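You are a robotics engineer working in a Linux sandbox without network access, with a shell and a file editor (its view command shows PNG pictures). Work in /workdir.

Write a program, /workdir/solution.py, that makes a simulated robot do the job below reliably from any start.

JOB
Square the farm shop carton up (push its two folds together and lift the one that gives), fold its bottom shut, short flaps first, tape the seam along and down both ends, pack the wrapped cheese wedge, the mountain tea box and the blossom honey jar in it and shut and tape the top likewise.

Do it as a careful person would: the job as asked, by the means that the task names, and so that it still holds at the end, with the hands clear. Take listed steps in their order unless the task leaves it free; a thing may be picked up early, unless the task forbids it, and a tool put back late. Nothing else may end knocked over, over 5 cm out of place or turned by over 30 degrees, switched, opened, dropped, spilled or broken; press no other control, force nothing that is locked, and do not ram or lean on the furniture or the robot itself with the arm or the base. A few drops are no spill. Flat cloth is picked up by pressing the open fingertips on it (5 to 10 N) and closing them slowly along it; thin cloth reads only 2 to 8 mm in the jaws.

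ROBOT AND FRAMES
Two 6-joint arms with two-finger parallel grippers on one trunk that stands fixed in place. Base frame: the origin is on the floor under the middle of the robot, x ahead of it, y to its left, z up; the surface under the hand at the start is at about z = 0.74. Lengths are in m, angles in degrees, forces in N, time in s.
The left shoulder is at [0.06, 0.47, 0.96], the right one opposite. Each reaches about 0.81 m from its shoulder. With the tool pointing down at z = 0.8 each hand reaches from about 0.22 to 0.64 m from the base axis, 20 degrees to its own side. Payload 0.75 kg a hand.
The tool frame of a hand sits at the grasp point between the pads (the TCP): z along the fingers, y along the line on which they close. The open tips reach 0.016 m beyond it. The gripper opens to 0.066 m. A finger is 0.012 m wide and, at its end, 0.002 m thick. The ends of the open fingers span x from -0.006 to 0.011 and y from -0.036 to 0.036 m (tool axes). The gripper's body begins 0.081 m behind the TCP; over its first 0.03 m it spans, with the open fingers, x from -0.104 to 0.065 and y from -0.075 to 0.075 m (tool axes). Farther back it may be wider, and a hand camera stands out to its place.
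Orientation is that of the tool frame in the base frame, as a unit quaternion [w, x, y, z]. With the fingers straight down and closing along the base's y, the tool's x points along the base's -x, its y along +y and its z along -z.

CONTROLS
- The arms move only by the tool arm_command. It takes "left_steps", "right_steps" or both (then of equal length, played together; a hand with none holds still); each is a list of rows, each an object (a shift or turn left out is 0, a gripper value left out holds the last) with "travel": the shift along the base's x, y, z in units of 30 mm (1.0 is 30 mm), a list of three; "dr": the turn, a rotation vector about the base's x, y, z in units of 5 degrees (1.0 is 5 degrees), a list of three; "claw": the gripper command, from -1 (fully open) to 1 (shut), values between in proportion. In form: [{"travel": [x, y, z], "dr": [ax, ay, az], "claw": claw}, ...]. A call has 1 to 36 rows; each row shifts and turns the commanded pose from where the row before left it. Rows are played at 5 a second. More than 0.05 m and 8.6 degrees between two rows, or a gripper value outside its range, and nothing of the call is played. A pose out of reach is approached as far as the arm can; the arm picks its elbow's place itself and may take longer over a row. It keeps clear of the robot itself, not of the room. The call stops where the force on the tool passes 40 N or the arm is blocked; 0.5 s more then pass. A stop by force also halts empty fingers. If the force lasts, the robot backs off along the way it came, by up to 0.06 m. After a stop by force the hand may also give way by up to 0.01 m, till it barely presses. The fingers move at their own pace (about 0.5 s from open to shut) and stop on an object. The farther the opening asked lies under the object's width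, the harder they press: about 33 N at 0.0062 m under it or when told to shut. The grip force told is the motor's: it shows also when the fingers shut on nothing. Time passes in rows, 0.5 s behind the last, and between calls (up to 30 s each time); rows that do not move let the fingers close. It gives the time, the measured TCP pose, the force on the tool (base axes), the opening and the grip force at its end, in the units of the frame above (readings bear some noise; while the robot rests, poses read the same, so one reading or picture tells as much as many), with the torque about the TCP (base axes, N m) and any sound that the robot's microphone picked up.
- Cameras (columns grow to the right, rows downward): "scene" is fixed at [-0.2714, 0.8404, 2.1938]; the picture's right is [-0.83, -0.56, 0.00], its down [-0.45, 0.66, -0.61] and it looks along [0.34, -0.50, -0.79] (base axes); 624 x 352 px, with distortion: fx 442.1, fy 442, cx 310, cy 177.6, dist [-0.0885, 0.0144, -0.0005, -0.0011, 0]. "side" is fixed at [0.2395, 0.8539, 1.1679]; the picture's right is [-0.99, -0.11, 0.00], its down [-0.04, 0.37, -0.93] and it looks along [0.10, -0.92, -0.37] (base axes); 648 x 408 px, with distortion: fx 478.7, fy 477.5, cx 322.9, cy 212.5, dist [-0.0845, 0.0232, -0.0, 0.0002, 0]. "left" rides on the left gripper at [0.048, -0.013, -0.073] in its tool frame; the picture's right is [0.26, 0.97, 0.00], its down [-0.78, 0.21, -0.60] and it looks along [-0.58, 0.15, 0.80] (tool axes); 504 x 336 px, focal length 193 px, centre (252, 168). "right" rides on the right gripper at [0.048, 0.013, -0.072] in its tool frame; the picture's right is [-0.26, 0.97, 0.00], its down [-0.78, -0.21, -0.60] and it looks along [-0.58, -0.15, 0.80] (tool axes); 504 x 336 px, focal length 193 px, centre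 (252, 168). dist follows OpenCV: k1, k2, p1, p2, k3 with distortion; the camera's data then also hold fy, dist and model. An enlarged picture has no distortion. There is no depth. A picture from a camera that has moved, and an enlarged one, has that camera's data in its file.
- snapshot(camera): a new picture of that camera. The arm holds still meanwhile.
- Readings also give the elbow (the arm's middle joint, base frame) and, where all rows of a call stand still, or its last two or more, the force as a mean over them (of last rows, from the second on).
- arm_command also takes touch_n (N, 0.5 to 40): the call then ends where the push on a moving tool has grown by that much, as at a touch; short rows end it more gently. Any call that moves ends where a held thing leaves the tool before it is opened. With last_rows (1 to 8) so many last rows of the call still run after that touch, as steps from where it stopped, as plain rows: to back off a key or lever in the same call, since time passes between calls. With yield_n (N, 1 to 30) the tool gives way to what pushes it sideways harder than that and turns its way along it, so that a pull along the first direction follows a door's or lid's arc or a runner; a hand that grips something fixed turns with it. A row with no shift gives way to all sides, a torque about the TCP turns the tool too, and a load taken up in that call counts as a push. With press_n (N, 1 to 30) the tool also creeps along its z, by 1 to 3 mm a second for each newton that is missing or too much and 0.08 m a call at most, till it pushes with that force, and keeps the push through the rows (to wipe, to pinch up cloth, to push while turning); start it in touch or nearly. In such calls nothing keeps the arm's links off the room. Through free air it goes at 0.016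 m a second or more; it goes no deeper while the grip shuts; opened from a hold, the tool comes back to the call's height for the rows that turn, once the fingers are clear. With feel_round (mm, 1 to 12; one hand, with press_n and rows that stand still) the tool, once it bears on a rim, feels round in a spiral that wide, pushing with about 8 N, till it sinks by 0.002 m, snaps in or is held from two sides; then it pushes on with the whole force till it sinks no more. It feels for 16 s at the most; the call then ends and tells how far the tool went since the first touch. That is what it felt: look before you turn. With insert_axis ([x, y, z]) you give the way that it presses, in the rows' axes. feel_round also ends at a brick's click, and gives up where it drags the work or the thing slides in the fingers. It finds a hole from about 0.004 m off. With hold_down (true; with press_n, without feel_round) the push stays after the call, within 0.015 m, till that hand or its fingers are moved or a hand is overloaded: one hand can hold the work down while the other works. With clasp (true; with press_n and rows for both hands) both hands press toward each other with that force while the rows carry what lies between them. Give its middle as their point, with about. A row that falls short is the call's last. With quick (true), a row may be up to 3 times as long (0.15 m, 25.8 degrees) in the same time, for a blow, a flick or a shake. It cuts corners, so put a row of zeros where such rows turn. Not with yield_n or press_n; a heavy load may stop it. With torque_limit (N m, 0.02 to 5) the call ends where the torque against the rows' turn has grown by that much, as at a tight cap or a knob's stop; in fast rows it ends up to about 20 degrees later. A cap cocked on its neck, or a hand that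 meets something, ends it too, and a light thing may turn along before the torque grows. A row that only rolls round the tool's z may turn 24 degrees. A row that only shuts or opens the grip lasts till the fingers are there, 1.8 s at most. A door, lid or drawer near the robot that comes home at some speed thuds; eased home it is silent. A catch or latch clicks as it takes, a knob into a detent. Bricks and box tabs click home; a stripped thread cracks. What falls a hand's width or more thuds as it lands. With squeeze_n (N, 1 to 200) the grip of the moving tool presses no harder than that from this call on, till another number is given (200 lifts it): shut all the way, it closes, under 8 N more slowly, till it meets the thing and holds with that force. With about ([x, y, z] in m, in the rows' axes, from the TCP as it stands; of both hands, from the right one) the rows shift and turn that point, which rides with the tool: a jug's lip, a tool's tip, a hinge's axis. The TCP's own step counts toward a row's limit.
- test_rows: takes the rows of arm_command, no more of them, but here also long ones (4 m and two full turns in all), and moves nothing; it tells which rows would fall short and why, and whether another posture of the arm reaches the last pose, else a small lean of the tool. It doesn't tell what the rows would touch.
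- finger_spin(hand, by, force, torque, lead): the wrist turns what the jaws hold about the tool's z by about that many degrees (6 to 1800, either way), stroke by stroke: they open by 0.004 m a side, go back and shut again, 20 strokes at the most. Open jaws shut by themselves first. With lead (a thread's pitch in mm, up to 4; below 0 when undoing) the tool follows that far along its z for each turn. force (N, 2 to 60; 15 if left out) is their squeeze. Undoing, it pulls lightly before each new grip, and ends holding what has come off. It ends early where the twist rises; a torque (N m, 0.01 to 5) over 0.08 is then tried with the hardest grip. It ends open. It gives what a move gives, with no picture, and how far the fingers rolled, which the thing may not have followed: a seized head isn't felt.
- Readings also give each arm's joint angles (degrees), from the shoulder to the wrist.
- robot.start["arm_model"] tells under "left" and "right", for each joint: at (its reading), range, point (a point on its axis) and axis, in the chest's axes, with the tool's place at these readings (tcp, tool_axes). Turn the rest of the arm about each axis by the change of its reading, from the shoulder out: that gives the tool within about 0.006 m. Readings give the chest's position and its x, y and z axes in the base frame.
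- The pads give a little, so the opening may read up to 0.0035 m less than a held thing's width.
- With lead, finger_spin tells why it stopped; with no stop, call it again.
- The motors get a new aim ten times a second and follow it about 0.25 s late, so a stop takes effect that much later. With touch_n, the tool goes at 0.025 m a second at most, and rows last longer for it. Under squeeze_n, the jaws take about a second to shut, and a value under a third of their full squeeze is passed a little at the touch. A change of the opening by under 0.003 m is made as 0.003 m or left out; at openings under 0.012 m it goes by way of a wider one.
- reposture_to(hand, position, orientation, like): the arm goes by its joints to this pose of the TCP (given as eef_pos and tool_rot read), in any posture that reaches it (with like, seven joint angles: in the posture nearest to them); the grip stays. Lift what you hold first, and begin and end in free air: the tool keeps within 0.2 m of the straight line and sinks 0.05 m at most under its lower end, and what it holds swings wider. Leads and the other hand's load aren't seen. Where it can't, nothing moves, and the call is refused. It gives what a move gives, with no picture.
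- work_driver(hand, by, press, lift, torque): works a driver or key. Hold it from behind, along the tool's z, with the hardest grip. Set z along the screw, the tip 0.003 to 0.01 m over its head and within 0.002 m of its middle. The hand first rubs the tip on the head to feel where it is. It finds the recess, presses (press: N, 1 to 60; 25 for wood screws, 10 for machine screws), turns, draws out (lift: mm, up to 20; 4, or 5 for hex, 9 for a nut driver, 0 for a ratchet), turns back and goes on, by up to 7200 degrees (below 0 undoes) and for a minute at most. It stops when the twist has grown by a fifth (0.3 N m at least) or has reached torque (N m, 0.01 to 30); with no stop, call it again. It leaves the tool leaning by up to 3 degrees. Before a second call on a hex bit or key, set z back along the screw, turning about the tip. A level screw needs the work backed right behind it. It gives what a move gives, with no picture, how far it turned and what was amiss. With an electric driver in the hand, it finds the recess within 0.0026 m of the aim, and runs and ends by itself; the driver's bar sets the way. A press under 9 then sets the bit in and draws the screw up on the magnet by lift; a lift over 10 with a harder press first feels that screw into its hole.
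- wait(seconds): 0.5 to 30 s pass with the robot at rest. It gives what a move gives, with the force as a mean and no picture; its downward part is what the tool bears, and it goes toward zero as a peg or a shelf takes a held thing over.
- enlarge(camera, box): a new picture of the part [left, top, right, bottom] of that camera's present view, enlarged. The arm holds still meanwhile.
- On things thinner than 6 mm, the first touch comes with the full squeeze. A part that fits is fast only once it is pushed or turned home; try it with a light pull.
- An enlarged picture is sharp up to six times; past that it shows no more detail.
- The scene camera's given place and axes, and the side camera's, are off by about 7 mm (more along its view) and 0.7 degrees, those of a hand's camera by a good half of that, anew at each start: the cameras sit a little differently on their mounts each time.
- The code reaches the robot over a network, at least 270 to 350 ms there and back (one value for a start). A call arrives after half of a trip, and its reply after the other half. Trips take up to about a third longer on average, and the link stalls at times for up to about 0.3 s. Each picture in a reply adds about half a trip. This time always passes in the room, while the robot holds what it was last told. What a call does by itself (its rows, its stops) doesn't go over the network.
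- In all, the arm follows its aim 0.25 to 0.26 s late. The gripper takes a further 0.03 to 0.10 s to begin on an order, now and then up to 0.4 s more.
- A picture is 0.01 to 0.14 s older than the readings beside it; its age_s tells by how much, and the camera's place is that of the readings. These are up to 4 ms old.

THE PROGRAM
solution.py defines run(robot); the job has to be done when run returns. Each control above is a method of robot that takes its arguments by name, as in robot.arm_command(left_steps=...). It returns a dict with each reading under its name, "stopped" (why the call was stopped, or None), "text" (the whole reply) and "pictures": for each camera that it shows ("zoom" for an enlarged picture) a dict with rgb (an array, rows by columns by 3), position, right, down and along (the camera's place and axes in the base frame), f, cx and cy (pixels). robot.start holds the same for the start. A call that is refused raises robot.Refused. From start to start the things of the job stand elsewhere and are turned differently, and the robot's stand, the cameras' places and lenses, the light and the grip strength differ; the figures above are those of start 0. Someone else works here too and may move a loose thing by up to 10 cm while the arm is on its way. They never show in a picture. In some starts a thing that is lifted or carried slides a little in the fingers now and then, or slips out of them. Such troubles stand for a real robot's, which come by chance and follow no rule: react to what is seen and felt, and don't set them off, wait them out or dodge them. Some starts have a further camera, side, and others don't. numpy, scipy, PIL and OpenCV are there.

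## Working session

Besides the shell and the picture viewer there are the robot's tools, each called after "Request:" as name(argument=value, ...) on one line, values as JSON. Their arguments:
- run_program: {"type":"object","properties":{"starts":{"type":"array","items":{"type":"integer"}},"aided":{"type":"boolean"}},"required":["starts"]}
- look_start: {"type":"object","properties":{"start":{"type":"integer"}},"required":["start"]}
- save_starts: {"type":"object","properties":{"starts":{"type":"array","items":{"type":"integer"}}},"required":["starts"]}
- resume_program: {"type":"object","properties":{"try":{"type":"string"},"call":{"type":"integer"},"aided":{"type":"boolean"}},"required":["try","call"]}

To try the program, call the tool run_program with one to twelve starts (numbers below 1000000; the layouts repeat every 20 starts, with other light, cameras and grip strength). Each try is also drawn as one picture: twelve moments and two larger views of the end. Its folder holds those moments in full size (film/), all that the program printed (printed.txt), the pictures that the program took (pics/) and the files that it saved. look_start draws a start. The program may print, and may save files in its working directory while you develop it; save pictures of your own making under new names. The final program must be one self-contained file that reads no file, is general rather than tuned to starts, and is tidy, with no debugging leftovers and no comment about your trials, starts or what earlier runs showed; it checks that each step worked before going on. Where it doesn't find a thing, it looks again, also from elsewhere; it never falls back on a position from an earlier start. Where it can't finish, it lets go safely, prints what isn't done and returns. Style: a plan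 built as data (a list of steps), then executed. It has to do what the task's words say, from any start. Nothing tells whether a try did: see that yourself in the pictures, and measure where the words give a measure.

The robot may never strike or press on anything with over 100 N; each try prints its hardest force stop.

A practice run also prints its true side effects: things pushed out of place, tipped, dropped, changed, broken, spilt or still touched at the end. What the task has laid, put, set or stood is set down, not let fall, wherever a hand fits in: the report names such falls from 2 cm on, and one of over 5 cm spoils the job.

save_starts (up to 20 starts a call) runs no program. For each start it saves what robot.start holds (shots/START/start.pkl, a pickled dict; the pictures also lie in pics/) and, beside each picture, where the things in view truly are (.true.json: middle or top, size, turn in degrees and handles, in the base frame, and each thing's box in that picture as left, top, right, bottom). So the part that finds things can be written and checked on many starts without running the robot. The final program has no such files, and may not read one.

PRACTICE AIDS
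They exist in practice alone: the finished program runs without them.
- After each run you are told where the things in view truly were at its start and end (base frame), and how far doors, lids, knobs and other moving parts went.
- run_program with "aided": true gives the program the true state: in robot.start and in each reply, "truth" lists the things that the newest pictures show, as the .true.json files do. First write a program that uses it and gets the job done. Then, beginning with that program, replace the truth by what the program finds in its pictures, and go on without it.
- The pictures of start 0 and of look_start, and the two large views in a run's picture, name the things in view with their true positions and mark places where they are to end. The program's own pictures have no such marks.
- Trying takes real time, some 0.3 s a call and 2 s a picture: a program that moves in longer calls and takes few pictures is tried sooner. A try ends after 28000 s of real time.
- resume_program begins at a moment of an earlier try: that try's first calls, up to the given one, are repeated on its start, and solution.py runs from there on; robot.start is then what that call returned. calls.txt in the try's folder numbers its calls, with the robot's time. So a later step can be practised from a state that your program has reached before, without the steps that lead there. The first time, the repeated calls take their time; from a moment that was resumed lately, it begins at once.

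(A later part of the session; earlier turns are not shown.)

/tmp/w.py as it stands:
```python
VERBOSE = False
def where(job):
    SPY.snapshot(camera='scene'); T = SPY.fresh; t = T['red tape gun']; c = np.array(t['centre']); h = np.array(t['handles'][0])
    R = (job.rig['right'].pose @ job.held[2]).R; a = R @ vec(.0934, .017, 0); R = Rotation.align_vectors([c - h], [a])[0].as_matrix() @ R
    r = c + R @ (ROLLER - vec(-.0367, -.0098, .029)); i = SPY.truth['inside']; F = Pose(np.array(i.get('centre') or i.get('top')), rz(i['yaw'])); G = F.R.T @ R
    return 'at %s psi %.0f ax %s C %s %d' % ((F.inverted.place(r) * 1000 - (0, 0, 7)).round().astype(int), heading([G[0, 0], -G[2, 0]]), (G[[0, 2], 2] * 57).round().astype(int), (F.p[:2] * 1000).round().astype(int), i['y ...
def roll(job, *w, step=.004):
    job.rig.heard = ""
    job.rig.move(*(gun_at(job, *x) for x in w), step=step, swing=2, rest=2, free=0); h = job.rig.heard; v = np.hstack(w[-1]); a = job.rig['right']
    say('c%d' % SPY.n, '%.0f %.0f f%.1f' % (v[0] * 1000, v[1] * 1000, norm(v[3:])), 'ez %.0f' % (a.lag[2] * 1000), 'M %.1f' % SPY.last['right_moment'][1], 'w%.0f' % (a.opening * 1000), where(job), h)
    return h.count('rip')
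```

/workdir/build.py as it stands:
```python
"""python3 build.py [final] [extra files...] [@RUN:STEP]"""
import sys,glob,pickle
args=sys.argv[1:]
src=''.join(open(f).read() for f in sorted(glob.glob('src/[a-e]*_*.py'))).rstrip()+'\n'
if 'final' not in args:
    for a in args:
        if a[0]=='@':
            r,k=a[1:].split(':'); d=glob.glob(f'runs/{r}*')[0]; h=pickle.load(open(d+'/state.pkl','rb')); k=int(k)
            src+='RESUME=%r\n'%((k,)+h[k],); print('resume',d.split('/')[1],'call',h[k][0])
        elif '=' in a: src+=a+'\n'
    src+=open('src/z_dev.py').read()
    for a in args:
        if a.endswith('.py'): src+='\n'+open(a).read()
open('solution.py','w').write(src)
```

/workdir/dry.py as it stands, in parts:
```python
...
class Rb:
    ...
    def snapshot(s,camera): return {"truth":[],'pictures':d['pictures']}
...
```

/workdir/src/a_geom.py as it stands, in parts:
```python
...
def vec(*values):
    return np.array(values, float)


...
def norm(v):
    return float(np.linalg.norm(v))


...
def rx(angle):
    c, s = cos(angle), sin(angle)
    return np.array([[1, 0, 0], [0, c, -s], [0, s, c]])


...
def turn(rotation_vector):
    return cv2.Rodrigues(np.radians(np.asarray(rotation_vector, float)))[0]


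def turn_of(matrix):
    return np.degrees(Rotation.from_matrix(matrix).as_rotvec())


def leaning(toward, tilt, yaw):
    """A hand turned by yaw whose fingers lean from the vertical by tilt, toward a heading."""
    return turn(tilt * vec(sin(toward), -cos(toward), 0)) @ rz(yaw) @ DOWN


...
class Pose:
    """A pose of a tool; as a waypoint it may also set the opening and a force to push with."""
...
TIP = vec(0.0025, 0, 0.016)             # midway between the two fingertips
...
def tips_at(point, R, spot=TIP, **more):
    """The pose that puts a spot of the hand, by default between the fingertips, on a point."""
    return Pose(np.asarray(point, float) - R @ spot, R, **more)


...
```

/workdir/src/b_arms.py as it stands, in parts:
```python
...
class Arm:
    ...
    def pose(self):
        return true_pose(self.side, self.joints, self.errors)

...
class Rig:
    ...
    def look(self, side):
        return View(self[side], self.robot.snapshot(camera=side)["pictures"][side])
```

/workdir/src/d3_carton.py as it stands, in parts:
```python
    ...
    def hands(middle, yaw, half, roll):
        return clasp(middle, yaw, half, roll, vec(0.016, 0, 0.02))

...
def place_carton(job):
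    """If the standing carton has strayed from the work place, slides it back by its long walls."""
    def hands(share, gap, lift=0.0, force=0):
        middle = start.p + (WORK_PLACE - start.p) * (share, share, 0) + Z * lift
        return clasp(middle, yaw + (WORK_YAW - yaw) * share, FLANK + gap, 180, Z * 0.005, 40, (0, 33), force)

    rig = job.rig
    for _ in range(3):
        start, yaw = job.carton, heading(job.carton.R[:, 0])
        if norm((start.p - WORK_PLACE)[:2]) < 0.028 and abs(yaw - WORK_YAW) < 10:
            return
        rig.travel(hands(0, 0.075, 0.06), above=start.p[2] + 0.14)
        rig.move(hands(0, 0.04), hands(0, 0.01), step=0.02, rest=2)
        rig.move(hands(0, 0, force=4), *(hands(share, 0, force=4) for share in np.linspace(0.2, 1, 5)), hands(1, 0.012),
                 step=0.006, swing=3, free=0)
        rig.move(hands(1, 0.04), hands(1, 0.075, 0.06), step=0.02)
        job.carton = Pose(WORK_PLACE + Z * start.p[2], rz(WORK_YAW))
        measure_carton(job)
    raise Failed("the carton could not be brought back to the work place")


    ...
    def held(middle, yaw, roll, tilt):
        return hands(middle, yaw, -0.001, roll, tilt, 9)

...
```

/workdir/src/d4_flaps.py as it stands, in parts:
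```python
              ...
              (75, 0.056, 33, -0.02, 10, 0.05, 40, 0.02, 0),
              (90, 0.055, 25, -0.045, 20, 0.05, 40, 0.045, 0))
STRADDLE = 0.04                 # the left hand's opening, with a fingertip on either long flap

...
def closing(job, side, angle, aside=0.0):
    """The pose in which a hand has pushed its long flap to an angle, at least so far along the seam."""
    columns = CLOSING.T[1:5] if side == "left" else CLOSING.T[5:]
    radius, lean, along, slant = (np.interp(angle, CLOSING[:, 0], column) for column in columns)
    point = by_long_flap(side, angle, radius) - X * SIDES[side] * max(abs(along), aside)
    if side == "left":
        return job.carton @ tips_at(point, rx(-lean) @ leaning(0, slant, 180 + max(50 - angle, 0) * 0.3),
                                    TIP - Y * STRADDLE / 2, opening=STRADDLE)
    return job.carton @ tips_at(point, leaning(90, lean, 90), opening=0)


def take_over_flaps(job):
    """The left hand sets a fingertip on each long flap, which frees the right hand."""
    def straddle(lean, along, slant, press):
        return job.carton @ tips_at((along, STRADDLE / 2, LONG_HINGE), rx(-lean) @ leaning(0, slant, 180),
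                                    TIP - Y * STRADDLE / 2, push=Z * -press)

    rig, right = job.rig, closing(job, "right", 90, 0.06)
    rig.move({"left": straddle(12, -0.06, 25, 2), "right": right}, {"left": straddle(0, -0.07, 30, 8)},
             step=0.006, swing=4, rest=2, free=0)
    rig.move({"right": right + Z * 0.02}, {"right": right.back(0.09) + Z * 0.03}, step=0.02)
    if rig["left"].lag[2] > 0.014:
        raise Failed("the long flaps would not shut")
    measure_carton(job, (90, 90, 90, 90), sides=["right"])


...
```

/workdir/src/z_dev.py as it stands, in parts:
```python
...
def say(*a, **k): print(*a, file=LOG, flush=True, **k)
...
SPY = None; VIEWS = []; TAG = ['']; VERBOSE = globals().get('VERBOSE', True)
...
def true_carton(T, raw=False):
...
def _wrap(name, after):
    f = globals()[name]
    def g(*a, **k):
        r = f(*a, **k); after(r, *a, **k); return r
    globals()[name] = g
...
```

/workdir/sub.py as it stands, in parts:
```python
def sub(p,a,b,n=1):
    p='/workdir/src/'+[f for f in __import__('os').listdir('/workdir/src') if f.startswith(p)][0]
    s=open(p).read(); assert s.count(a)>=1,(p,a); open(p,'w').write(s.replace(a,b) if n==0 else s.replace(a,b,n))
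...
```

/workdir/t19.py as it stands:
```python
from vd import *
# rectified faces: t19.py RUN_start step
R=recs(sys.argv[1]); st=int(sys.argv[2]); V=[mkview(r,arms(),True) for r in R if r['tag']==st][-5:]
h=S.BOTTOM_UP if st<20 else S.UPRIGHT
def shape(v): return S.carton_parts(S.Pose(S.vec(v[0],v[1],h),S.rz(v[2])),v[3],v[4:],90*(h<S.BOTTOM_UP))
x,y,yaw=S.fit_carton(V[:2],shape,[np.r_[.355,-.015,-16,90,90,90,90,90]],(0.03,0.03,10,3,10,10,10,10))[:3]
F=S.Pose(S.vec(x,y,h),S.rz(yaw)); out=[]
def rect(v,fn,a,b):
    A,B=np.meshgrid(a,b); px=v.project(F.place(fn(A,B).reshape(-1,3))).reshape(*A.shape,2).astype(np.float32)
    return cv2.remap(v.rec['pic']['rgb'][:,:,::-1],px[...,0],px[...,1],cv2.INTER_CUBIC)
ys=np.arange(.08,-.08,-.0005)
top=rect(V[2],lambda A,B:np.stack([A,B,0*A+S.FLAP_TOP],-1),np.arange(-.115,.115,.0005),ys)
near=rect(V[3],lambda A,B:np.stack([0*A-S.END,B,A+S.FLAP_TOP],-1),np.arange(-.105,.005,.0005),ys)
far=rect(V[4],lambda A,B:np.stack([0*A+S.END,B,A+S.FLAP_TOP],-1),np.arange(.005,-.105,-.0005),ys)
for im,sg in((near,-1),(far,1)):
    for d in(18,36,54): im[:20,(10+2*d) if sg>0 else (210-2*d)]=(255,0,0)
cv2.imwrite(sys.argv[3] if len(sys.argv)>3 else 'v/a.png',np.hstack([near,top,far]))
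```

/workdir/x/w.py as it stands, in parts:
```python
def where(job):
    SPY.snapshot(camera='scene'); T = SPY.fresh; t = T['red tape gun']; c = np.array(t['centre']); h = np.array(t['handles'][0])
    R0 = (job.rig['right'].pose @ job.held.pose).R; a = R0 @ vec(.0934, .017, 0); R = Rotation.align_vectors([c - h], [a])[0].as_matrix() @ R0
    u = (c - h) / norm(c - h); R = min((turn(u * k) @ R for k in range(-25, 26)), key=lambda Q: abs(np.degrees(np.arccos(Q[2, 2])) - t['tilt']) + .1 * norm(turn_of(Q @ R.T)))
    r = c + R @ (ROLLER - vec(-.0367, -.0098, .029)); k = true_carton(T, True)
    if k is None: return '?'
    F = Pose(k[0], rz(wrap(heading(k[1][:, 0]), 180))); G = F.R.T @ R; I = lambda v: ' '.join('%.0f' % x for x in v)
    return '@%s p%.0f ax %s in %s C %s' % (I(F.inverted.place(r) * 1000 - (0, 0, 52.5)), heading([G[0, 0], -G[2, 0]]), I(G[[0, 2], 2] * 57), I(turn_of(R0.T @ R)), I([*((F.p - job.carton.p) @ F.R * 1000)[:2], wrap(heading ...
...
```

```bash
cd /workdir; python3 t19.py 086_start4 14 v/a.png; python3 t19.py 086_start11 14 v/b.png; python3 - <<'E'
import cv2,numpy as np
a=cv2.imread('v/a.png'); b=cv2.imread('v/b.png'); cv2.imwrite('v/c.png',np.vstack([a,b]))
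E
cat src/a_geom.py | sed -n 1,210p | grep -v '^$' | sed -n 12,175p
```

```text
from scipy.ndimage import binary_fill_holes, map_coordinates
from scipy.optimize import least_squares
from scipy.spatial import ConvexHull
from scipy.spatial.transform import Rotation
class Failed(Exception):
    """A step could not be done, or its check showed that it had not worked."""
# ---------------------------------------------------------------------------------------------
# Geometry
# ---------------------------------------------------------------------------------------------
X, Y, Z = np.eye(3)
DOWN = np.diag([-1.0, 1.0, -1.0])       # fingers straight down, closing along y
TABLE = 0.74
SIDES = {"left": 1, "right": -1}
def vec(*values):
    return np.array(values, float)
def sin(angle):
    return np.sin(np.radians(angle))
def cos(angle):
    return np.cos(np.radians(angle))
def norm(v):
    return float(np.linalg.norm(v))
def wrap(angle, period=360):
    return (angle + period / 2) % period - period / 2
def heading(v):
    return float(np.degrees(np.arctan2(v[1], v[0])))
def rx(angle):
    c, s = cos(angle), sin(angle)
    return np.array([[1, 0, 0], [0, c, -s], [0, s, c]])
def ry(angle):
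    c, s = cos(angle), sin(angle)
    return np.array([[c, 0, s], [0, 1, 0], [-s, 0, c]])
def rz(angle):
    c, s = cos(angle), sin(angle)
    return np.array([[c, -s, 0], [s, c, 0], [0, 0, 1]])
def turn(rotation_vector):
    return cv2.Rodrigues(np.radians(np.asarray(rotation_vector, float)))[0]
def turn_of(matrix):
    return np.degrees(Rotation.from_matrix(matrix).as_rotvec())
def leaning(toward, tilt, yaw):
    """A hand turned by yaw whose fingers lean from the vertical by tilt, toward a heading."""
    return turn(tilt * vec(sin(toward), -cos(toward), 0)) @ rz(yaw) @ DOWN
def block(*ranges):
    return np.array(list(itertools.product(*ranges)), float)
def rounded(xs, ys, zs, radius):
    """A block with rounded edges."""
    ball = block((-1, 0, 1), (-1, 0, 1), (-1, 0, 1))
    ball = ball[ball.any(1)]
    cores = block(*((low + radius, high - radius) for low, high in (xs, ys, zs)))
    points = (cores[:, None] + radius * ball / np.linalg.norm(ball, axis=1, keepdims=True)).reshape(-1, 3)
    return points[ConvexHull(points).vertices]
def drum(x, y, radius, zs, corners=24):
    angles = np.arange(corners) * 360 / corners
    return np.array([[x + radius * cos(a), y + radius * sin(a), z] for z in zs for a in angles])
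@dataclass(frozen=True)
class Pose:
    """A pose of a tool; as a waypoint it may also set the opening and a force to push with."""
    p: np.ndarray
    R: np.ndarray
    opening: float = None
    push: np.ndarray = field(default_factory=lambda: np.zeros(3))
    def __add__(self, shift):
        return replace(self, p=self.p + shift)
    def __matmul__(self, inner):
        return replace(inner, p=self.place(inner.p), R=self.R @ inner.R)
    def but(self, **changes):
        return replace(self, **changes)
    def place(self, points):
        return np.asarray(points) @ self.R.T + self.p
    def back(self, distance):
        return self + self.R[:, 2] * -distance
    @property
    def inverted(self):
        return Pose(-self.p @ self.R, self.R.T)
# ---------------------------------------------------------------------------------------------
# The arms' kinematics and the shape of a hand
# ---------------------------------------------------------------------------------------------
SHOULDER = {"left": vec(0.06, 0.47, 0.96), "right": vec(0.06, -0.47, 0.96)}
JOINT_SIGN = {"left": vec(-1, 1, 1, -1, 1, -1), "right": np.ones(6)}
UPPER_ARM, FOREARM, HAND = vec(0.0596, 0, 0.3), 0.3, 0.1997
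EASY_RANGE = vec((-120, 120), (-40, 66), (28, 146), (-160, 160), (13, 112), (-162, 162))
STRETCH = 0.6                           # the farthest that a wrist gets from its shoulder
WIDE = 0.066
TIP = vec(0.0025, 0, 0.016)             # midway between the two fingertips
HAND_POINTS = np.concatenate([
    block([-0.003, 0.008], [-0.035, 0.035], [0.016]),                   # fingertips
    block([-0.012, 0.016], [-0.044, 0.044], [-0.006]),
    block([-0.024, 0.024], [-0.059, 0, 0.059], [-0.04]),                # knuckles
    block([-0.03, 0.03], [-0.076, -0.038, 0, 0.038, 0.076], [-0.078]),  # rail
    block([-0.115, -0.07], [-0.022, 0.022], [-0.1, -0.143]),            # camera bracket
    block([-0.035, 0.035], [-0.035, 0.035], [-0.14, -0.2])])            # wrist
HAND_CAMERA = block([0.065], [-0.026, 0.026], [-0.081])
def chain(side, q):
    """The tool's pose, and a point on each joint's axis with that axis, for joint angles q."""
    base = rz(q[0])
    upper = base @ ry(q[1])
    fore = upper @ ry(q[2] - 90)
    rolled = fore @ rx(q[3])
    hand = rolled @ ry(q[4])
    shoulder = SHOULDER[side]
    elbow = shoulder + upper @ UPPER_ARM
    wrist = elbow + fore[:, 0] * FOREARM
    pose = Pose(wrist + hand[:, 0] * HAND, hand @ rx(q[5]) @ ry(90))
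    points = np.array([shoulder, shoulder, elbow, wrist, wrist, wrist])
    return pose, points, np.array([Z, base[:, 1], base[:, 1], fore[:, 0], rolled[:, 1], hand[:, 0]])
def forward(side, q):
    return chain(side, q)[0]
def inverse(side, pose):
    """The joint angles for a pose, with the elbow up and the wrist bent down; None if too far."""
    w = pose.p - pose.R[:, 2] * HAND - SHOULDER[side]
    out, upper = np.hypot(w[0], w[1]), norm(UPPER_ARM)
    spread = (upper ** 2 + w @ w - FOREARM ** 2) / (2 * upper * norm(w))
    if spread > 1:
        return None
    slant = np.degrees(np.arctan2(out, w[2]) - np.arccos(spread))
    q1, q2 = heading(w), slant - heading(UPPER_ARM[[2, 0]])
    pitch = heading([out - upper * sin(slant), upper * cos(slant) - w[2]])
    m = (rz(q1) @ ry(pitch)).T @ pose.R @ ry(-90)
    q5 = np.degrees(np.arccos(np.clip(m[0, 0], -1, 1)))
    return vec(q1, q2, pitch + 90 - q2, heading([-m[2, 0], m[1, 0]]), q5, heading([m[0, 2], m[0, 1]]))
def reachable(side, *poses):
    """Whether the arm takes these poses with room to spare in every joint."""
    joints = [inverse(side, pose) for pose in poses]
    return all(q is not None and (q > EASY_RANGE[:, 0]).all() and (q < EASY_RANGE[:, 1]).all()
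               for q in joints)
def tips_at(point, R, spot=TIP, **more):
    """The pose that puts a spot of the hand, by default between the fingertips, on a point."""
    return Pose(np.asarray(point, float) - R @ spot, R, **more)
def lowest(pose):
    return pose.place(HAND_POINTS)[:, 2].min()
def raised(side, pose, height):
    """The pose lifted till no part of the hand is below a height, and drawn in to stay in reach."""
    pose = pose + Z * max(0, height - lowest(pose))
    outward = (pose.back(HAND).p - SHOULDER[side]) * (1, 1, 0)
    rise = pose.back(HAND).p[2] - SHOULDER[side][2]
    return pose + outward * min(0, np.sqrt(max(STRETCH ** 2 - rise ** 2, 0)) / norm(outward) - 1)
```

View /workdir/v/c.png

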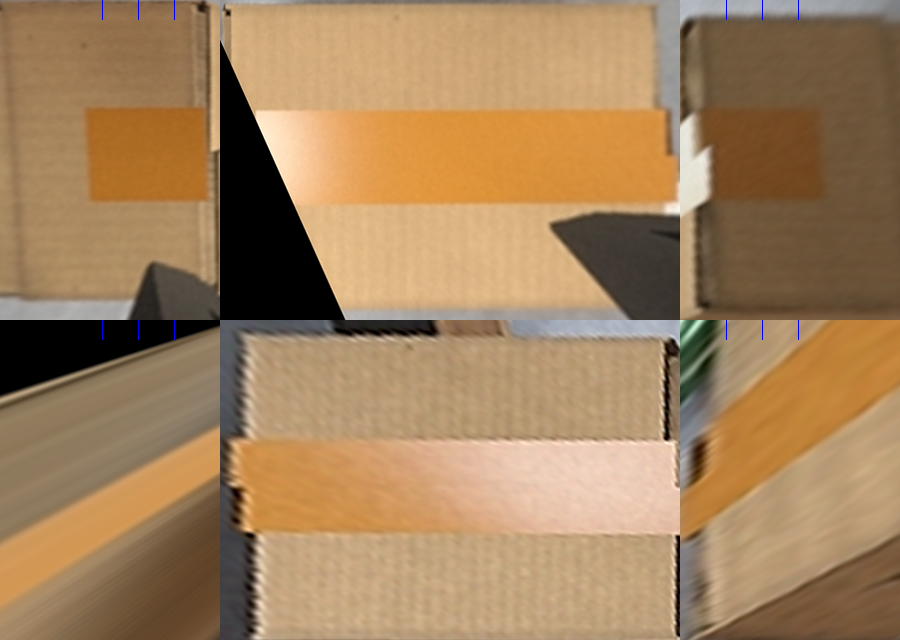

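View /workdir/runs/086_start4/film/05_1474s.png

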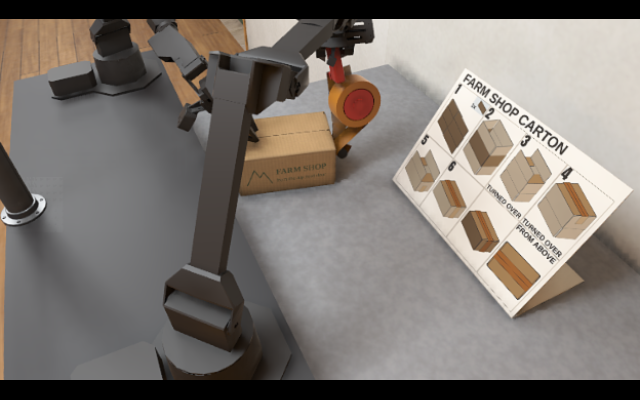

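```bash
cd /workdir; cp -r src x/src_086; cat src/d2_goods.py; cat sub.py
```

```text
# ---------------------------------------------------------------------------------------------
# Steps: picking things up and making room
# ---------------------------------------------------------------------------------------------

SHELF = [(0.578, 0.26), (0.252, 0.22), (0.578, 0.168), (0.578, 0.12),   # where the goods wait
         (0.55, 0.275), (0.6, 0.275), (0.578, 0.21), (0.252, 0.19), (0.252, 0.25)]
RELAYS = block((0.4, 0.47, 0.33), (0.05, -0.03, 0.12), [0])[:, :2]      # both hands reach these
ROOM_NEEDED = [(0.22, 0.505, -0.5, 0.135), (0.3, 0.505, 0.135, 0.5)]    # x and y ranges, for the hands
PACKING_LEAN = 15
LEANS = (PACKING_LEAN, 0, 25, -15, 35, 45, 55)
YAWS = (0, 180, 90, 270, 30, 210, 150, 330, 60, 240, 120, 300)
CARRYING = 0.85                                                         # goods pass over each other
OPEN_CARTON = [block([-0.115, 0.115], [-half, half], heights)           # its walls, and its spread flaps
               for half, heights in ((0.08, [-0.06, 0.06]), (0.102, [0.06, 0.085]), (0.122, [0.085, 0.125]))]


def headroom(job):
    return CARRYING if job.carton is None else 0.96


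def grips(thing, leans):
    """The poses in which a hand can hold a thing, in the thing's frame."""
    return [Pose(thing.grip, leaning(yaw, lean, yaw), WIDE) for lean in leans for yaw in thing.grip_turns]


def hover(pose):
    return pose.back(0.1) + Z * 0.025


def inside(box, points, margin=0.0):
    return ((box.min(0) - margin < points) & (points < box.max(0) + margin)).all(1).any()


def meets_carton(frame, points, margin):
    return any(inside(box, frame.inverted.place(points), margin) for box in OPEN_CARTON)


def is_clear(job, thing, points, margin):
    """Whether points keep off the robot's platform, the standing carton and all things but one."""
    return not (inside(PLATFORM, points) or job.carton and meets_carton(job.carton, points, margin)
                or any(other.touches(place, points, margin)
                       for other, place in job.places.items() if other is not thing))


def hand_room(pose):
    return np.concatenate([pose.back(distance).place(HAND_POINTS) for distance in (0, 0.025)])


def can_hold(job, side, thing, place, grip):
    pose = table_frame(place) @ grip
    carried = (hover(pose) @ grip.inverted).place(thing.footprint(np.zeros(3)) - Z * TABLE)
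    return (reachable(side, pose, hover(pose)) and lowest(pose) > TABLE + 0.002
            and is_clear(job, thing, hand_room(pose), 0.006) and not inside(PLATFORM, pose.place(HAND_CAMERA), 0.022)
            and (thing is GUN or carried[:, 0].min() > PLATFORM[:, 0].max() + 0.01))


def packing_grip(job, thing, place):
    """The left hand's best grip for packing a thing, with the carton where it stands or will stand."""
    frame, planned = table_frame(place), Pose(WORK_PLACE + Z * UPRIGHT, rz(WORK_YAW))
    options = [grip for grip in grips(thing, [PACKING_LEAN]) if can_hold(job, "left", thing, place, grip)
               and (job.carton or not meets_carton(planned, hand_room(frame @ grip), 0.018))]
    return min(options, key=lambda grip: abs(inverse("left", frame @ grip)[5]), default=None)


def out_of_the_way(thing, place, slack=0.0):
    x, y, _ = thing.footprint(place).T
    return not any(((x0 + slack < x) & (x < x1 - slack) & (y0 < y) & (y < y1 - slack)).any()
                   for x0, x1, y0, y1 in ROOM_NEEDED)


def ways_to_move(job, side, thing, place):
    """Yields a grip on a thing and a free place to take it to, for one spot after another: on the
    shelf with the left hand, or where the left hand reaches with the right one."""
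    def suits(grip, goal):
        if not (is_clear(job, thing, thing.footprint(goal), 0.028) and can_hold(job, side, thing, goal, grip)):
            return False
        if side == "left":
            return out_of_the_way(thing, goal) and packing_grip(job, thing, goal)
        return any(can_hold(job, "left", thing, goal, other) for other in grips(thing, [PACKING_LEAN]))

    held = [grip for grip in grips(thing, LEANS) if can_hold(job, side, thing, place, grip)]
    for spot in SHELF if side == "left" else RELAYS:
        ways = ((grip, np.r_[spot, yaw]) for yaw in YAWS for grip in held[:8])
        yield from itertools.islice((way for way in ways if suits(*way)), 1)


def shelving(job, waiting):
    """The left hand's moves that bring the most of the waiting goods to the shelf, in their order."""
    best = []
    for thing in waiting:
        place = job.places[thing]
        for grip, goal in list(itertools.islice(ways_to_move(job, "left", thing, place), 3)):
            job.places[thing] = goal
            moves = [("left", thing, grip, goal)] + shelving(job, [other for other in waiting if other is not thing])
            job.places[thing] = place
            if len(moves) == len(waiting):
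                return moves
            best = max(best, moves, key=len)
    return best


def pick_up(job, side, thing, grip, squeeze, above):
    """Closes a hand on a thing, looking twice on the way. Returns False, with the thing's place
    renewed, if it was not where it was thought to be or is not between the fingers."""
    rig, arm = job.rig, job.rig[side]
    rig.travel({side: hover(table_frame(job.places[thing]) @ grip)}, above=above)
    for distance in (0.06, 0.03):
        known, seen = table_frame(job.places[thing]), search([rig.look(side)], thing, job.places[thing])
        if seen is None:
            find(job, thing)
            if norm(job.places[thing][:2] - known.p[:2]) > 0.012:
                return False
            seen = job.places[thing]
            rig.travel({side: hover(known @ grip)}, above=above)
        seen[2] = heading(known.R[:, 0]) + wrap(seen[2] - heading(known.R[:, 0]), thing.turns.stop - thing.turns.start)
        job.places[thing] = seen
        pose = table_frame(seen) @ grip
        if norm(pose.p - (known @ grip).p) > 0.025 or abs(turn_of(pose.R @ (known @ grip).R.T)[2]) > 15:
            return False
        rig.move({side: pose.back(distance)}, rest=2)
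    if rig.move({side: pose}, step=0.01, rest=2, free=0, must=False) and norm(arm.lag) < 0.009:
        if abs(rig.grip(side, 0, squeeze) - thing.grip_width) < 0.009:
            job.held = Held(side, thing, grip.inverted, job.places.pop(thing))
            return True
        rig.grip(side, WIDE)
    rig.move({side: hover(pose)})
    find(job, thing)
    return False


def let_go(job):
    job.rig.grip(job.held.side, WIDE)
    job.rig[job.held.side].load, job.held = (0.0, TIP), None


def fit_held(job, parts, pose, guesses, spread):
    """The values for which pose(*values) shows the held thing as its hand's camera sees it."""
    view = job.rig.look(job.held.side)
    view.known[:] = True                # it lies in front of the fingers

    def shape(values):
        return [(colour, (view.tool @ pose(*values)).place(corners)) for colour, corners in parts]

    fit = max((fit_outline([view], shape, guess, spread, (30, 15, 7, 3)) for guess in guesses),
              key=lambda fit: fit.matched.sum())
    if fit.support < 0.24:
        raise Failed(f"the {job.held.thing.name} is not in the hand as it should be")
    return fit.values


def measure_held(job):
    """Renews the pose in the hand of one of the goods, as it may have slid."""
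    def pose(droop, x, y, z):
        return Pose(vec(x, y, z), ry(-droop)) @ job.held.pose

    droop, x, _, z = fit_held(job, job.held.thing.parts, pose, block((0, -8, 8), [0], [0], [0]),
                              (5, 0.01, 0.0015, 0.005))
    job.held.pose = pose(droop, x, 0, np.clip(z / 2, -0.002, 0.008))


def lift_good(job, side, thing, grip):
    if not pick_up(job, side, thing, grip, 15, headroom(job)):
        return False
    arm = job.rig[side]
    pose, arm.load = arm.aim.but(opening=None), (0.15, np.zeros(3))
    job.rig.move({side: pose + Z * 0.025}, {side: hover(pose)}, step=0.02, free=0)
    return True


def set_down(job, goal):
    """Sets the held one of the goods on the table, and looks where it has come to stand."""
    rig, held = job.rig, job.held
    side, thing = held.side, held.thing
    rig.travel({side: hover(table_frame(goal) @ held.pose.inverted)}, above=headroom(job))
    measure_held(job)
    pose = table_frame(goal) @ held.pose.inverted
    rig.move({side: pose + Z * 0.025}, rest=1)
    rig.move({side: pose}, step=0.007, rest=2, free=0)
    let_go(job)
    rig.move({side: pose.back(0.04)}, {side: hover(pose)}, rest=1)
    seen = search([rig.look(side)], thing, goal)
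    if seen is None:
        find(job, thing)
    else:
        job.places[thing] = seen


def can_move(job, thing, place):
    return any(next(ways_to_move(job, side, thing, place), None) for side in SIDES)


def slide_box(job, thing):
    """Draws a box that no hand can grip to where one can, with the fingertips on its top."""
    rig, place = job.rig, job.places[thing]
    top = vec(place[0], place[1], TABLE + thing.room[2])
    for yaw, tilt, side in itertools.product((0, 45, -45, 90, -90), (25, 35, 45, 55), SIDES):
        toward = heading(top - SHOULDER[side])
        touch = tips_at(top, leaning(toward, tilt, toward + yaw), vec(0.008, 0, 0.016), opening=0.015)
        if not reachable(side, touch, touch + Z * 0.04) or not is_clear(job, thing, touch.place(HAND_POINTS), 0.004):
            continue
        for length, way in itertools.product((0.05, 0.08, 0.11), (180, 150, 210, 120, 240, 90, 270, 60, 30)):
            shift = length * vec(cos(way), sin(way), 0)
            swept = np.concatenate([thing.footprint(place + shift * k / 4) for k in range(1, 5)])
            if (is_clear(job, thing, np.r_[swept, (touch + shift).place(HAND_POINTS)], 0.004)
                    and reachable(side, touch + shift)
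                    and all(can_move(job, thing, place + shift * k) for k in (0.8, 1))):
                rig.travel({side: touch + Z * 0.04}, above=headroom(job))
                pressed = (touch + Z * -0.003).but(push=Z * -5)
                rig.move({side: touch + Z * 0.008}, {side: pressed}, {side: pressed + shift},
                         {side: touch + shift + Z * 0.05}, step=0.008, free=0)
                rig.travel({side: PARK[side]}, above=headroom(job))
                find(job, thing)
                return True
    return False


def set_aside(job, things):
    """Brings goods to where the left hand can fetch them, and where they leave room for the carton."""
    rig = job.rig

    def ready(thing):
        place = job.places[thing]
        return (job.carton or out_of_the_way(thing, place, 0.012)) and packing_grip(job, thing, place)

    for _ in range(12):
        waiting = [thing for thing in things if not ready(thing)]
        if not waiting:
            return
        relays = (("right", thing, *way) for thing in waiting
                  for way in ways_to_move(job, "right", thing, job.places[thing]))
        side, thing, grip, goal = next(itertools.chain(shelving(job, waiting), relays), [None] * 4)
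        if side != "left":
            rig.travel(PARK, above=headroom(job))
        if not side:
            if not any(slide_box(job, thing) for thing in waiting if thing is not JAR):
                raise Failed("no hand can get at the " + waiting[0].name)
        elif lift_good(job, side, thing, grip):
            set_down(job, goal)
        if side == "right":
            rig.travel({side: PARK[side]}, above=headroom(job))
    raise Failed("the goods could not be set aside")


def make_room(job):
    find(job, *GOODS)
    set_aside(job, GOODS)
def sub(p,a,b,n=1):
    p='/workdir/src/'+[f for f in __import__('os').listdir('/workdir/src') if f.startswith(p)][0]
    s=open(p).read(); assert s.count(a)>=1,(p,a); open(p,'w').write(s.replace(a,b) if n==0 else s.replace(a,b,n))
def block(p,start,end,new):
    p='/workdir/src/'+[f for f in __import__('os').listdir('/workdir/src') if f.startswith(p)][0]
    s=open(p).read(); a=s.index(start); b=s.index(end,a+1) if end else len(s); open(p,'w').write(s[:a]+new+s[b:])
```

```bash
cd /workdir; cat > x/e40.py <<'E'
import sys; sys.path.insert(0,'/workdir')
from sub import *
sub('d4','''        return job.carton @ tips_at(point, rx(-lean) @ leaning(0, slant, 180 + max(50 - angle, 0) * 0.3),
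                                    TIP - Y * STRADDLE / 2, opening=STRADDLE)''','''        return job.carton @ tips_at(point, rx(-lean) @ leaning(0, slant, 0), TIP + Y * STRADDLE / 2, opening=STRADDLE)''')
sub('d4','''rx(-lean) @ leaning(0, slant, 180),
                                    TIP - Y * STRADDLE / 2, push=Z * -press)''','''rx(-lean) @ leaning(0, slant, 0),
                                    TIP + Y * STRADDLE / 2 - X * 0.0055, push=Z * -press)''')
sub('d4','straddle(0, -0.07, 30, 8)','straddle(0, -0.07, 35, 10)')
sub('d4','(90, 0.055, 25, -0.045, 20,','(90, 0.052, 25, -0.045, 20,')
sub('d4','STRADDLE = 0.04 ','STRADDLE = 0.05 ')
sub('d3','''hands(0, 0, force=4), *(hands(share, 0, force=4) for share in np.linspace(0.2, 1, 5)), hands(1, 0.012),
                 step''','''*(hands(share, -0.003, force=8) for share in np.linspace(0, 1, 6)), hands(1, 0.012),
                 step''')
E
python3 x/e40.py; cat dry2.py; python3 build.py; python3 dry2.py 0 4 | grep -v "^The carton is\|^calls\|^Not done\|^Could" | head -30
```

```text
"""kinematic dry run of solution.py with vision replaced by nominal values: python3 dry2.py [starts]"""
import sys,os,pickle,types,numpy as np,time,glob,json
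from scipy.spatial.transform import Rotation as Ro
def things(s):
    T={}
    for k in glob.glob(f'/workdir/shots/{s}/**/*.true.json',recursive=True):
        d=json.load(open(k)); d=d if isinstance(d,list) else d.get('things',d)
        for t in d: T[t['name']]=t
    T.setdefault('red tape gun',{'centre':[0.394,-0.536,0.769],'yaw':10.0}); T.setdefault('farm shop carton',{'centre':[.386,-.197,.74],'yaw':-102.6})
    return T
def dry(st):
    d=pickle.load(open(f'/workdir/shots/{st}/start.pkl','rb')); T=things(st); os.makedirs('/tmp/dry',exist_ok=True); os.chdir('/tmp/dry')
    S=types.ModuleType('S'); sys.modules['S']=S; exec(compile(open('/workdir/solution.py').read(),'solution.py','exec'),S.__dict__)
    W={th:np.r_[T[n]['centre'][:2],T[n]['yaw']] for n,th in(('wrapped cheese wedge',S.CHEESE),('mountain tea box',S.TEA),('blossom honey jar',S.JAR),('red tape gun',S.GUN),('farm shop carton',S.FLAT_CARTON))}
    W[S.GUN][:2]+=(S.rz(W[S.GUN][2])@[.0367,.0098,0])[:2]; c=W[S.FLAT_CARTON]; c[:2]+=(S.rz(c[2])@[.075,0,0])[:2]; c[2]+=90
    S.Rig.look=lambda self,side:types.SimpleNamespace(truth={},tool=self[side].pose,saturation=0,value=0,past_fingers=np.zeros(1),project=lambda p:p)
    def search(views,th,known=None):
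        if known is not None: W[th]=np.array(known,float)
        return W[th].copy()
    S.search=search; S.likely_places=lambda v,th:[W[th]]; S.covered=lambda *a:np.zeros(1)
    S.calibrate=lambda rig,v,g:types.SimpleNamespace(values=g,support=1); S.fit_carton=lambda v,sh,g,sp:g[{'centre_carton':3,'square_carton':-1}.get(sys._getframe(2).f_code.co_name,0)]
    seen=set(); S.is_packed=lambda job,t:t in seen or seen.add(t)
    sb=S.slide_box
    def slide(job,th):
        r=sb(job,th)
        return r
    mv=S.Rig.move
    S.measure_held=S.measure_gun=lambda job:None; S.overlap=lambda *a:1; S.sample=lambda im,p:np.zeros(p.shape[:-1]); cnt=__import__('itertools').count()
    pu=S.pick_up; width=[0.003]
    def pick(job,side,th,*a): width[0]=th.grip_width; S.say('   pick',side,th.name,job.places[th]); r=pu(job,side,th,*a); width[0]=0.003; return r
    S.pick_up=pick
    fd=S.find
    def find(job,*th):
        f=sys._getframe(1)
        if f.f_code.co_name=='slide_box': W[th[0]]=W[th[0]]+f.f_locals['shift']; S.say('   slid',th[0].name,f.f_locals['side'],f.f_locals['tilt'],f.f_locals['shift'])
        return fd(job,*th)
    S.find=find
    lim=np.array([(-170,170),(-100,68),(20,170),(-170,170),(11,122),(-172,172)])
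    class Rb:
        Refused=ValueError
        def __init__(s):
            s.r=dict(d,stopped=None,text='chest axes ]] heard: rip snap',clock=0); s.start=dict(s.r); s.bad={}
            s.P={h:S.Pose(np.array(d[h+'_eef_pos']),Ro.from_quat(np.roll(d[h+'_tool_rot'],-1)).as_matrix()) for h in('left','right')}
        def arm_command(s,**k):
            n=max(len(k.get(h+'_steps',[])) for h in('left','right')); bad=set(); gap=1
            for i in range(n):
              for h in('left','right'):
                if h+'_steps' not in k: continue
                row=k[h+'_steps'][i]; q0=S.inverse(h,s.P[h])
                P=S.Pose(s.P[h].p+0.03*np.array(row.get('travel',[0,0,0])),S.turn(5*np.array(row.get('dr',[0,0,0])))@s.P[h].R); q=S.inverse(h,P)
                if q is None: bad.add(h+' reach'); P=S.raised(h,P,0); q=S.inverse(h,P)
                s.P[h]=P
                for j in np.where((q<lim[:,0])|(q>lim[:,1]))[0]: bad.add('%s q%d=%d'%(h,j+1,round(q[j]/5)*5))
                if np.abs(q-q0).max()>25: bad.add(h+' jump')
                s.r[h+'_eef_pos']=P.p; s.r[h+'_tool_rot']=np.roll(Ro.from_matrix(P.R).as_quat(),1); s.r[h+'_joint angles']=np.insert(q*S.JOINT_SIGN[h],2,0)
                if 'claw' in row: s.r[h+'_grip_width']=max((1-row['claw'])*0.033,width[0])
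              gap=min(gap,np.linalg.norm(s.P['left'].place(H)[:,None]-s.P['right'].place(H),axis=2).min())
            if gap<.03: bad.add('gap %.3f'%gap)
            if bad: S.say('   !!! c%d'%(S.SPY.n+1),sorted(bad))
            F=[f.name for f in __import__('traceback').extract_stack()]
            s.r['clock']+=0.2*n+1
            return dict(s.r,text='chest axes ]]'+((' heard: snap' if 'cut_tape' in F else ' heard: rip') if 'roll' in F else ''))
        def wait(s,**k): return dict(s.r,text='')
    H=np.r_[S.HAND_POINTS[16:],S.block([-.092,-.05],[-.022,.022],[-.1,-.143])]
    S.JOINT_PLAY*=0; S.JOINT_SAG*=0; S.JOINT_GIVE*=0
    t=time.time(); rb=Rb(); S.run(rb); print(st,'cpu %.0f'%(time.time()-t),'clock %.0f'%rb.r['clock'])
    for l in open('log.txt'):
        if l.startswith('=='): cur=l.strip()
        if '!!!' in l or 'FAILED' in l or 'Error' in l or 'slid ' in l or ('pick' in l and '-v' in sys.argv): print('  ',cur[:22],l.strip())
for a in sys.argv[1:]:
    if a.isdigit(): dry(int(a))
0 cpu 7 clock 1293
   == 5 fold the bottom's !!! c91 ['gap 0.027']
   == 8 fold the bottom's !!! c105 ['gap 0.030']
4 cpu 7 clock 1323
   == 5 fold the bottom's !!! c102 ['gap 0.027']
   == 8 fold the bottom's !!! c116 ['gap 0.030']
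```

```bash
cd /workdir; cat > x/lv.py <<'E'
def true_gun(job):
    SPY.snapshot(camera='scene'); T = SPY.fresh; t = T['red tape gun']; c = np.array(t['centre']); h = np.array(t['handles'][0])
    R0 = (job.rig['right'].pose @ job.held.pose).R; a = R0 @ vec(.0934, .017, 0); R = Rotation.align_vectors([c - h], [a])[0].as_matrix() @ R0
    u = (c - h) / norm(c - h); R = min((turn(u * k) @ R for k in np.arange(-25, 26, .5)), key=lambda Q: abs(np.degrees(np.arccos(Q[2, 2])) - t['tilt']) + .1 * norm(turn_of(Q @ R.T)))
    return Pose(c - R @ vec(-.0367, -.0098, .029), R), true_carton(T, True)
def record(job, what):
    job.rig.look('left'); n = SPY.n; job.rig.look('right'); G, k = true_gun(job)
    with open('gun.pkl', 'ab') as f: pickle.dump(dict(n=n, what=what, gun=(G.p, G.R), true_carton=k, carton=(job.carton.p, job.carton.R), held=(job.held.pose.p, job.held.pose.R), push=job.rig['right'].aim.push), f)
    say('   rec c%d' % n, what, where(job))
_wrap('measure_gun', lambda r, job: record(job, 'hover')); _wrap('lift_roller', lambda r, job, s: record(job, 'lifted')); _wrap('set_roller', lambda r, job, *a: record(job, 'pressed'))
E
cat build.py | head -40; python3 build.py LAST=10 x/w.py x/lv.py @086_start4:8
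```

```text
"""python3 build.py [final] [extra files...] [@RUN:STEP]"""
import sys,glob,pickle
args=sys.argv[1:]
src=''.join(open(f).read() for f in sorted(glob.glob('src/[a-e]*_*.py'))).rstrip()+'\n'
if 'final' not in args:
    for a in args:
        if a[0]=='@':
            r,k=a[1:].split(':'); d=glob.glob(f'runs/{r}*')[0]; h=pickle.load(open(d+'/state.pkl','rb')); k=int(k)
            src+='RESUME=%r\n'%((k,)+h[k],); print('resume',d.split('/')[1],'call',h[k][0])
        elif '=' in a: src+=a+'\n'
    src+=open('src/z_dev.py').read()
    for a in args:
        if a.endswith('.py'): src+='\n'+open(a).read()
open('solution.py','w').write(src)
resume 086_start4 call 167
```

Request:
resume_program(try="086_start4", call=167, aided=true)

```text
start 4: the program ran to its end; ended at 684 s after 118 calls; force stops 0; side effects: parcel back bottom is still touched; parcel front bottom is still touched; parcel gun is still touched; picture: runs/087_start4/film.png
truly, at the start (base frame, m): farm shop carton middle [0.299, -0.181, 0.742], turned -84.0 degrees; wrapped cheese wedge middle [0.395, 0.15, 0.76], turned 57.0 degrees; farm shop carton inside top [0.254, -0.186, 0.818], turned -84.0 degrees; mountain tea box middle [0.557, -0.071, 0.76], turned -159.0 degrees; blossom honey jar middle [0.281, 0.178, 0.771], turned -70.0 degrees; farm shop carton back wall middle [0.316, -0.33, 0.751], turned to 178.0 degrees (shut 90.0, open 0.0); farm shop carton back top flap middle [0.404, -0.32, 0.751], turned to 0.0 degrees (shut 90.0, open 0.0); farm shop carton left wall middle [0.295, -0.147, 0.748], turned to 2.0 degrees (shut 90.0, open 0.0); farm shop carton front top flap middle [0.387, -0.171, 0.742], turned to 0.0 degrees (shut 90.0, open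 0.0); farm shop carton left top flap middle [0.379, -0.137, 0.748], turned to 0.0 degrees (shut 90.0, open 0.0); farm shop carton right wall middle [0.32, -0.365, 0.744], turned to 2.0 degrees (shut 90.0, open 0.0); farm shop carton right top flap middle [0.404, -0.356, 0.744], turned to -0.0 degrees (shut 90.0, open 0.0); farm shop carton back bottom flap middle [0.227, -0.34, 0.751], turned to 0.0 degrees (shut 90.0, open 0.0); farm shop carton left bottom flap middle [0.21, -0.156, 0.748], turned to 0.0 degrees (shut 90.0, open 0.0); farm shop carton front bottom flap middle [0.21, -0.191, 0.742], turned to 0.0 degrees (shut 90.0, open 0.0); farm shop carton right bottom flap middle [0.235, -0.375, 0.744], turned to -0.0 degrees (shut 90.0, open 0.0)
truly, at the end (base frame, m): farm shop carton middle [0.323, -0.092, 0.866], turned -21.0 degrees; wrapped cheese wedge middle [0.578, 0.258, 0.76], turned 0.0 degrees; farm shop carton inside top [0.351, -0.021, 0.911], turned -21.0 degrees; mountain tea box middle [0.577, 0.167, 0.76], turned 180.0 degrees; blossom honey jar middle [0.252, 0.223, 0.771], turned -72.0 degrees; farm shop carton left bottom flap middle [0.279, 0.009, 0.91], turned to 95.3 degrees (shut 90.0, open 0.0); farm shop carton back bottom flap middle [0.359, 0.018, 0.917], turned to 90.4 degrees (shut 90.0, open 0.0); farm shop carton front bottom flap middle [0.337, -0.057, 0.917], turned to 90.4 degrees (shut 90.0, open 0.0); farm shop carton left wall middle [0.243, 0.021, 0.866], turned to 92.4 degrees (shut 90.0, open 0.0); red tape gun middle [0.369, -0.071, 1.078], turned 10.0 degrees; farm shop carton back wall middle [0.372, 0.053, 0.866], turned to 87.6 degrees (shut 90.0, open 0.0); farm shop carton right bottom flap middle [0.416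, -0.048, 0.911], turned to 93.8 degrees (shut 90.0, open 0.0); farm shop carton left top flap middle [0.243, 0.021, 0.781], turned to -0.0 degrees (shut 90.0, open 0.0); farm shop carton back top flap middle [0.373, 0.054, 0.778], turned to -1.6 degrees (shut 90.0, open 0.0); farm shop carton front top flap middle [0.324, -0.09, 0.778], turned to 2.9 degrees (shut 90.0, open 0.0); farm shop carton right wall middle [0.452, -0.06, 0.866], turned to 92.4 degrees (shut 90.0, open 0.0)
truly, parts that move: farm shop carton back wall turns from 90 (shut) to 0 (open) degrees: 178 at the start, 45 to 178 on the way, 87.6 at the end; farm shop carton back top flap turns from 90 (shut) to 0 (open) degrees: 0 at the start, -2.1 to 0.6 on the way, -1.6 at the end; farm shop carton left wall turns from 90 (shut) to 0 (open) degrees: 2 at the start, 2 to 135 on the way, 92.4 at the end; farm shop carton front top flap turns from 90 (shut) to 0 (open) degrees: 0 at the start, 0 to 3.4 on the way, 2.9 at the end; farm shop carton left top flap turns from 90 (shut) to 0 (open) degrees: 0 at the start, 0 to 0 on the way, -0 at the end; farm shop carton right wall turns from 90 (shut) to 0 (open) degrees: 2 at the start, 2 to 135 on the way, 92.4 at the end; farm shop carton right top flap turns from 90 (shut) to 0 (open) degrees: -0 at the start, -0 to -0 on the way, -0 at the end; farm shop carton back bottom flap turns from 90 (shut) to 0 (open) degrees: 0 at the start, 0 to 90.5 on the way, 90.4 at the end
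calls 285
```

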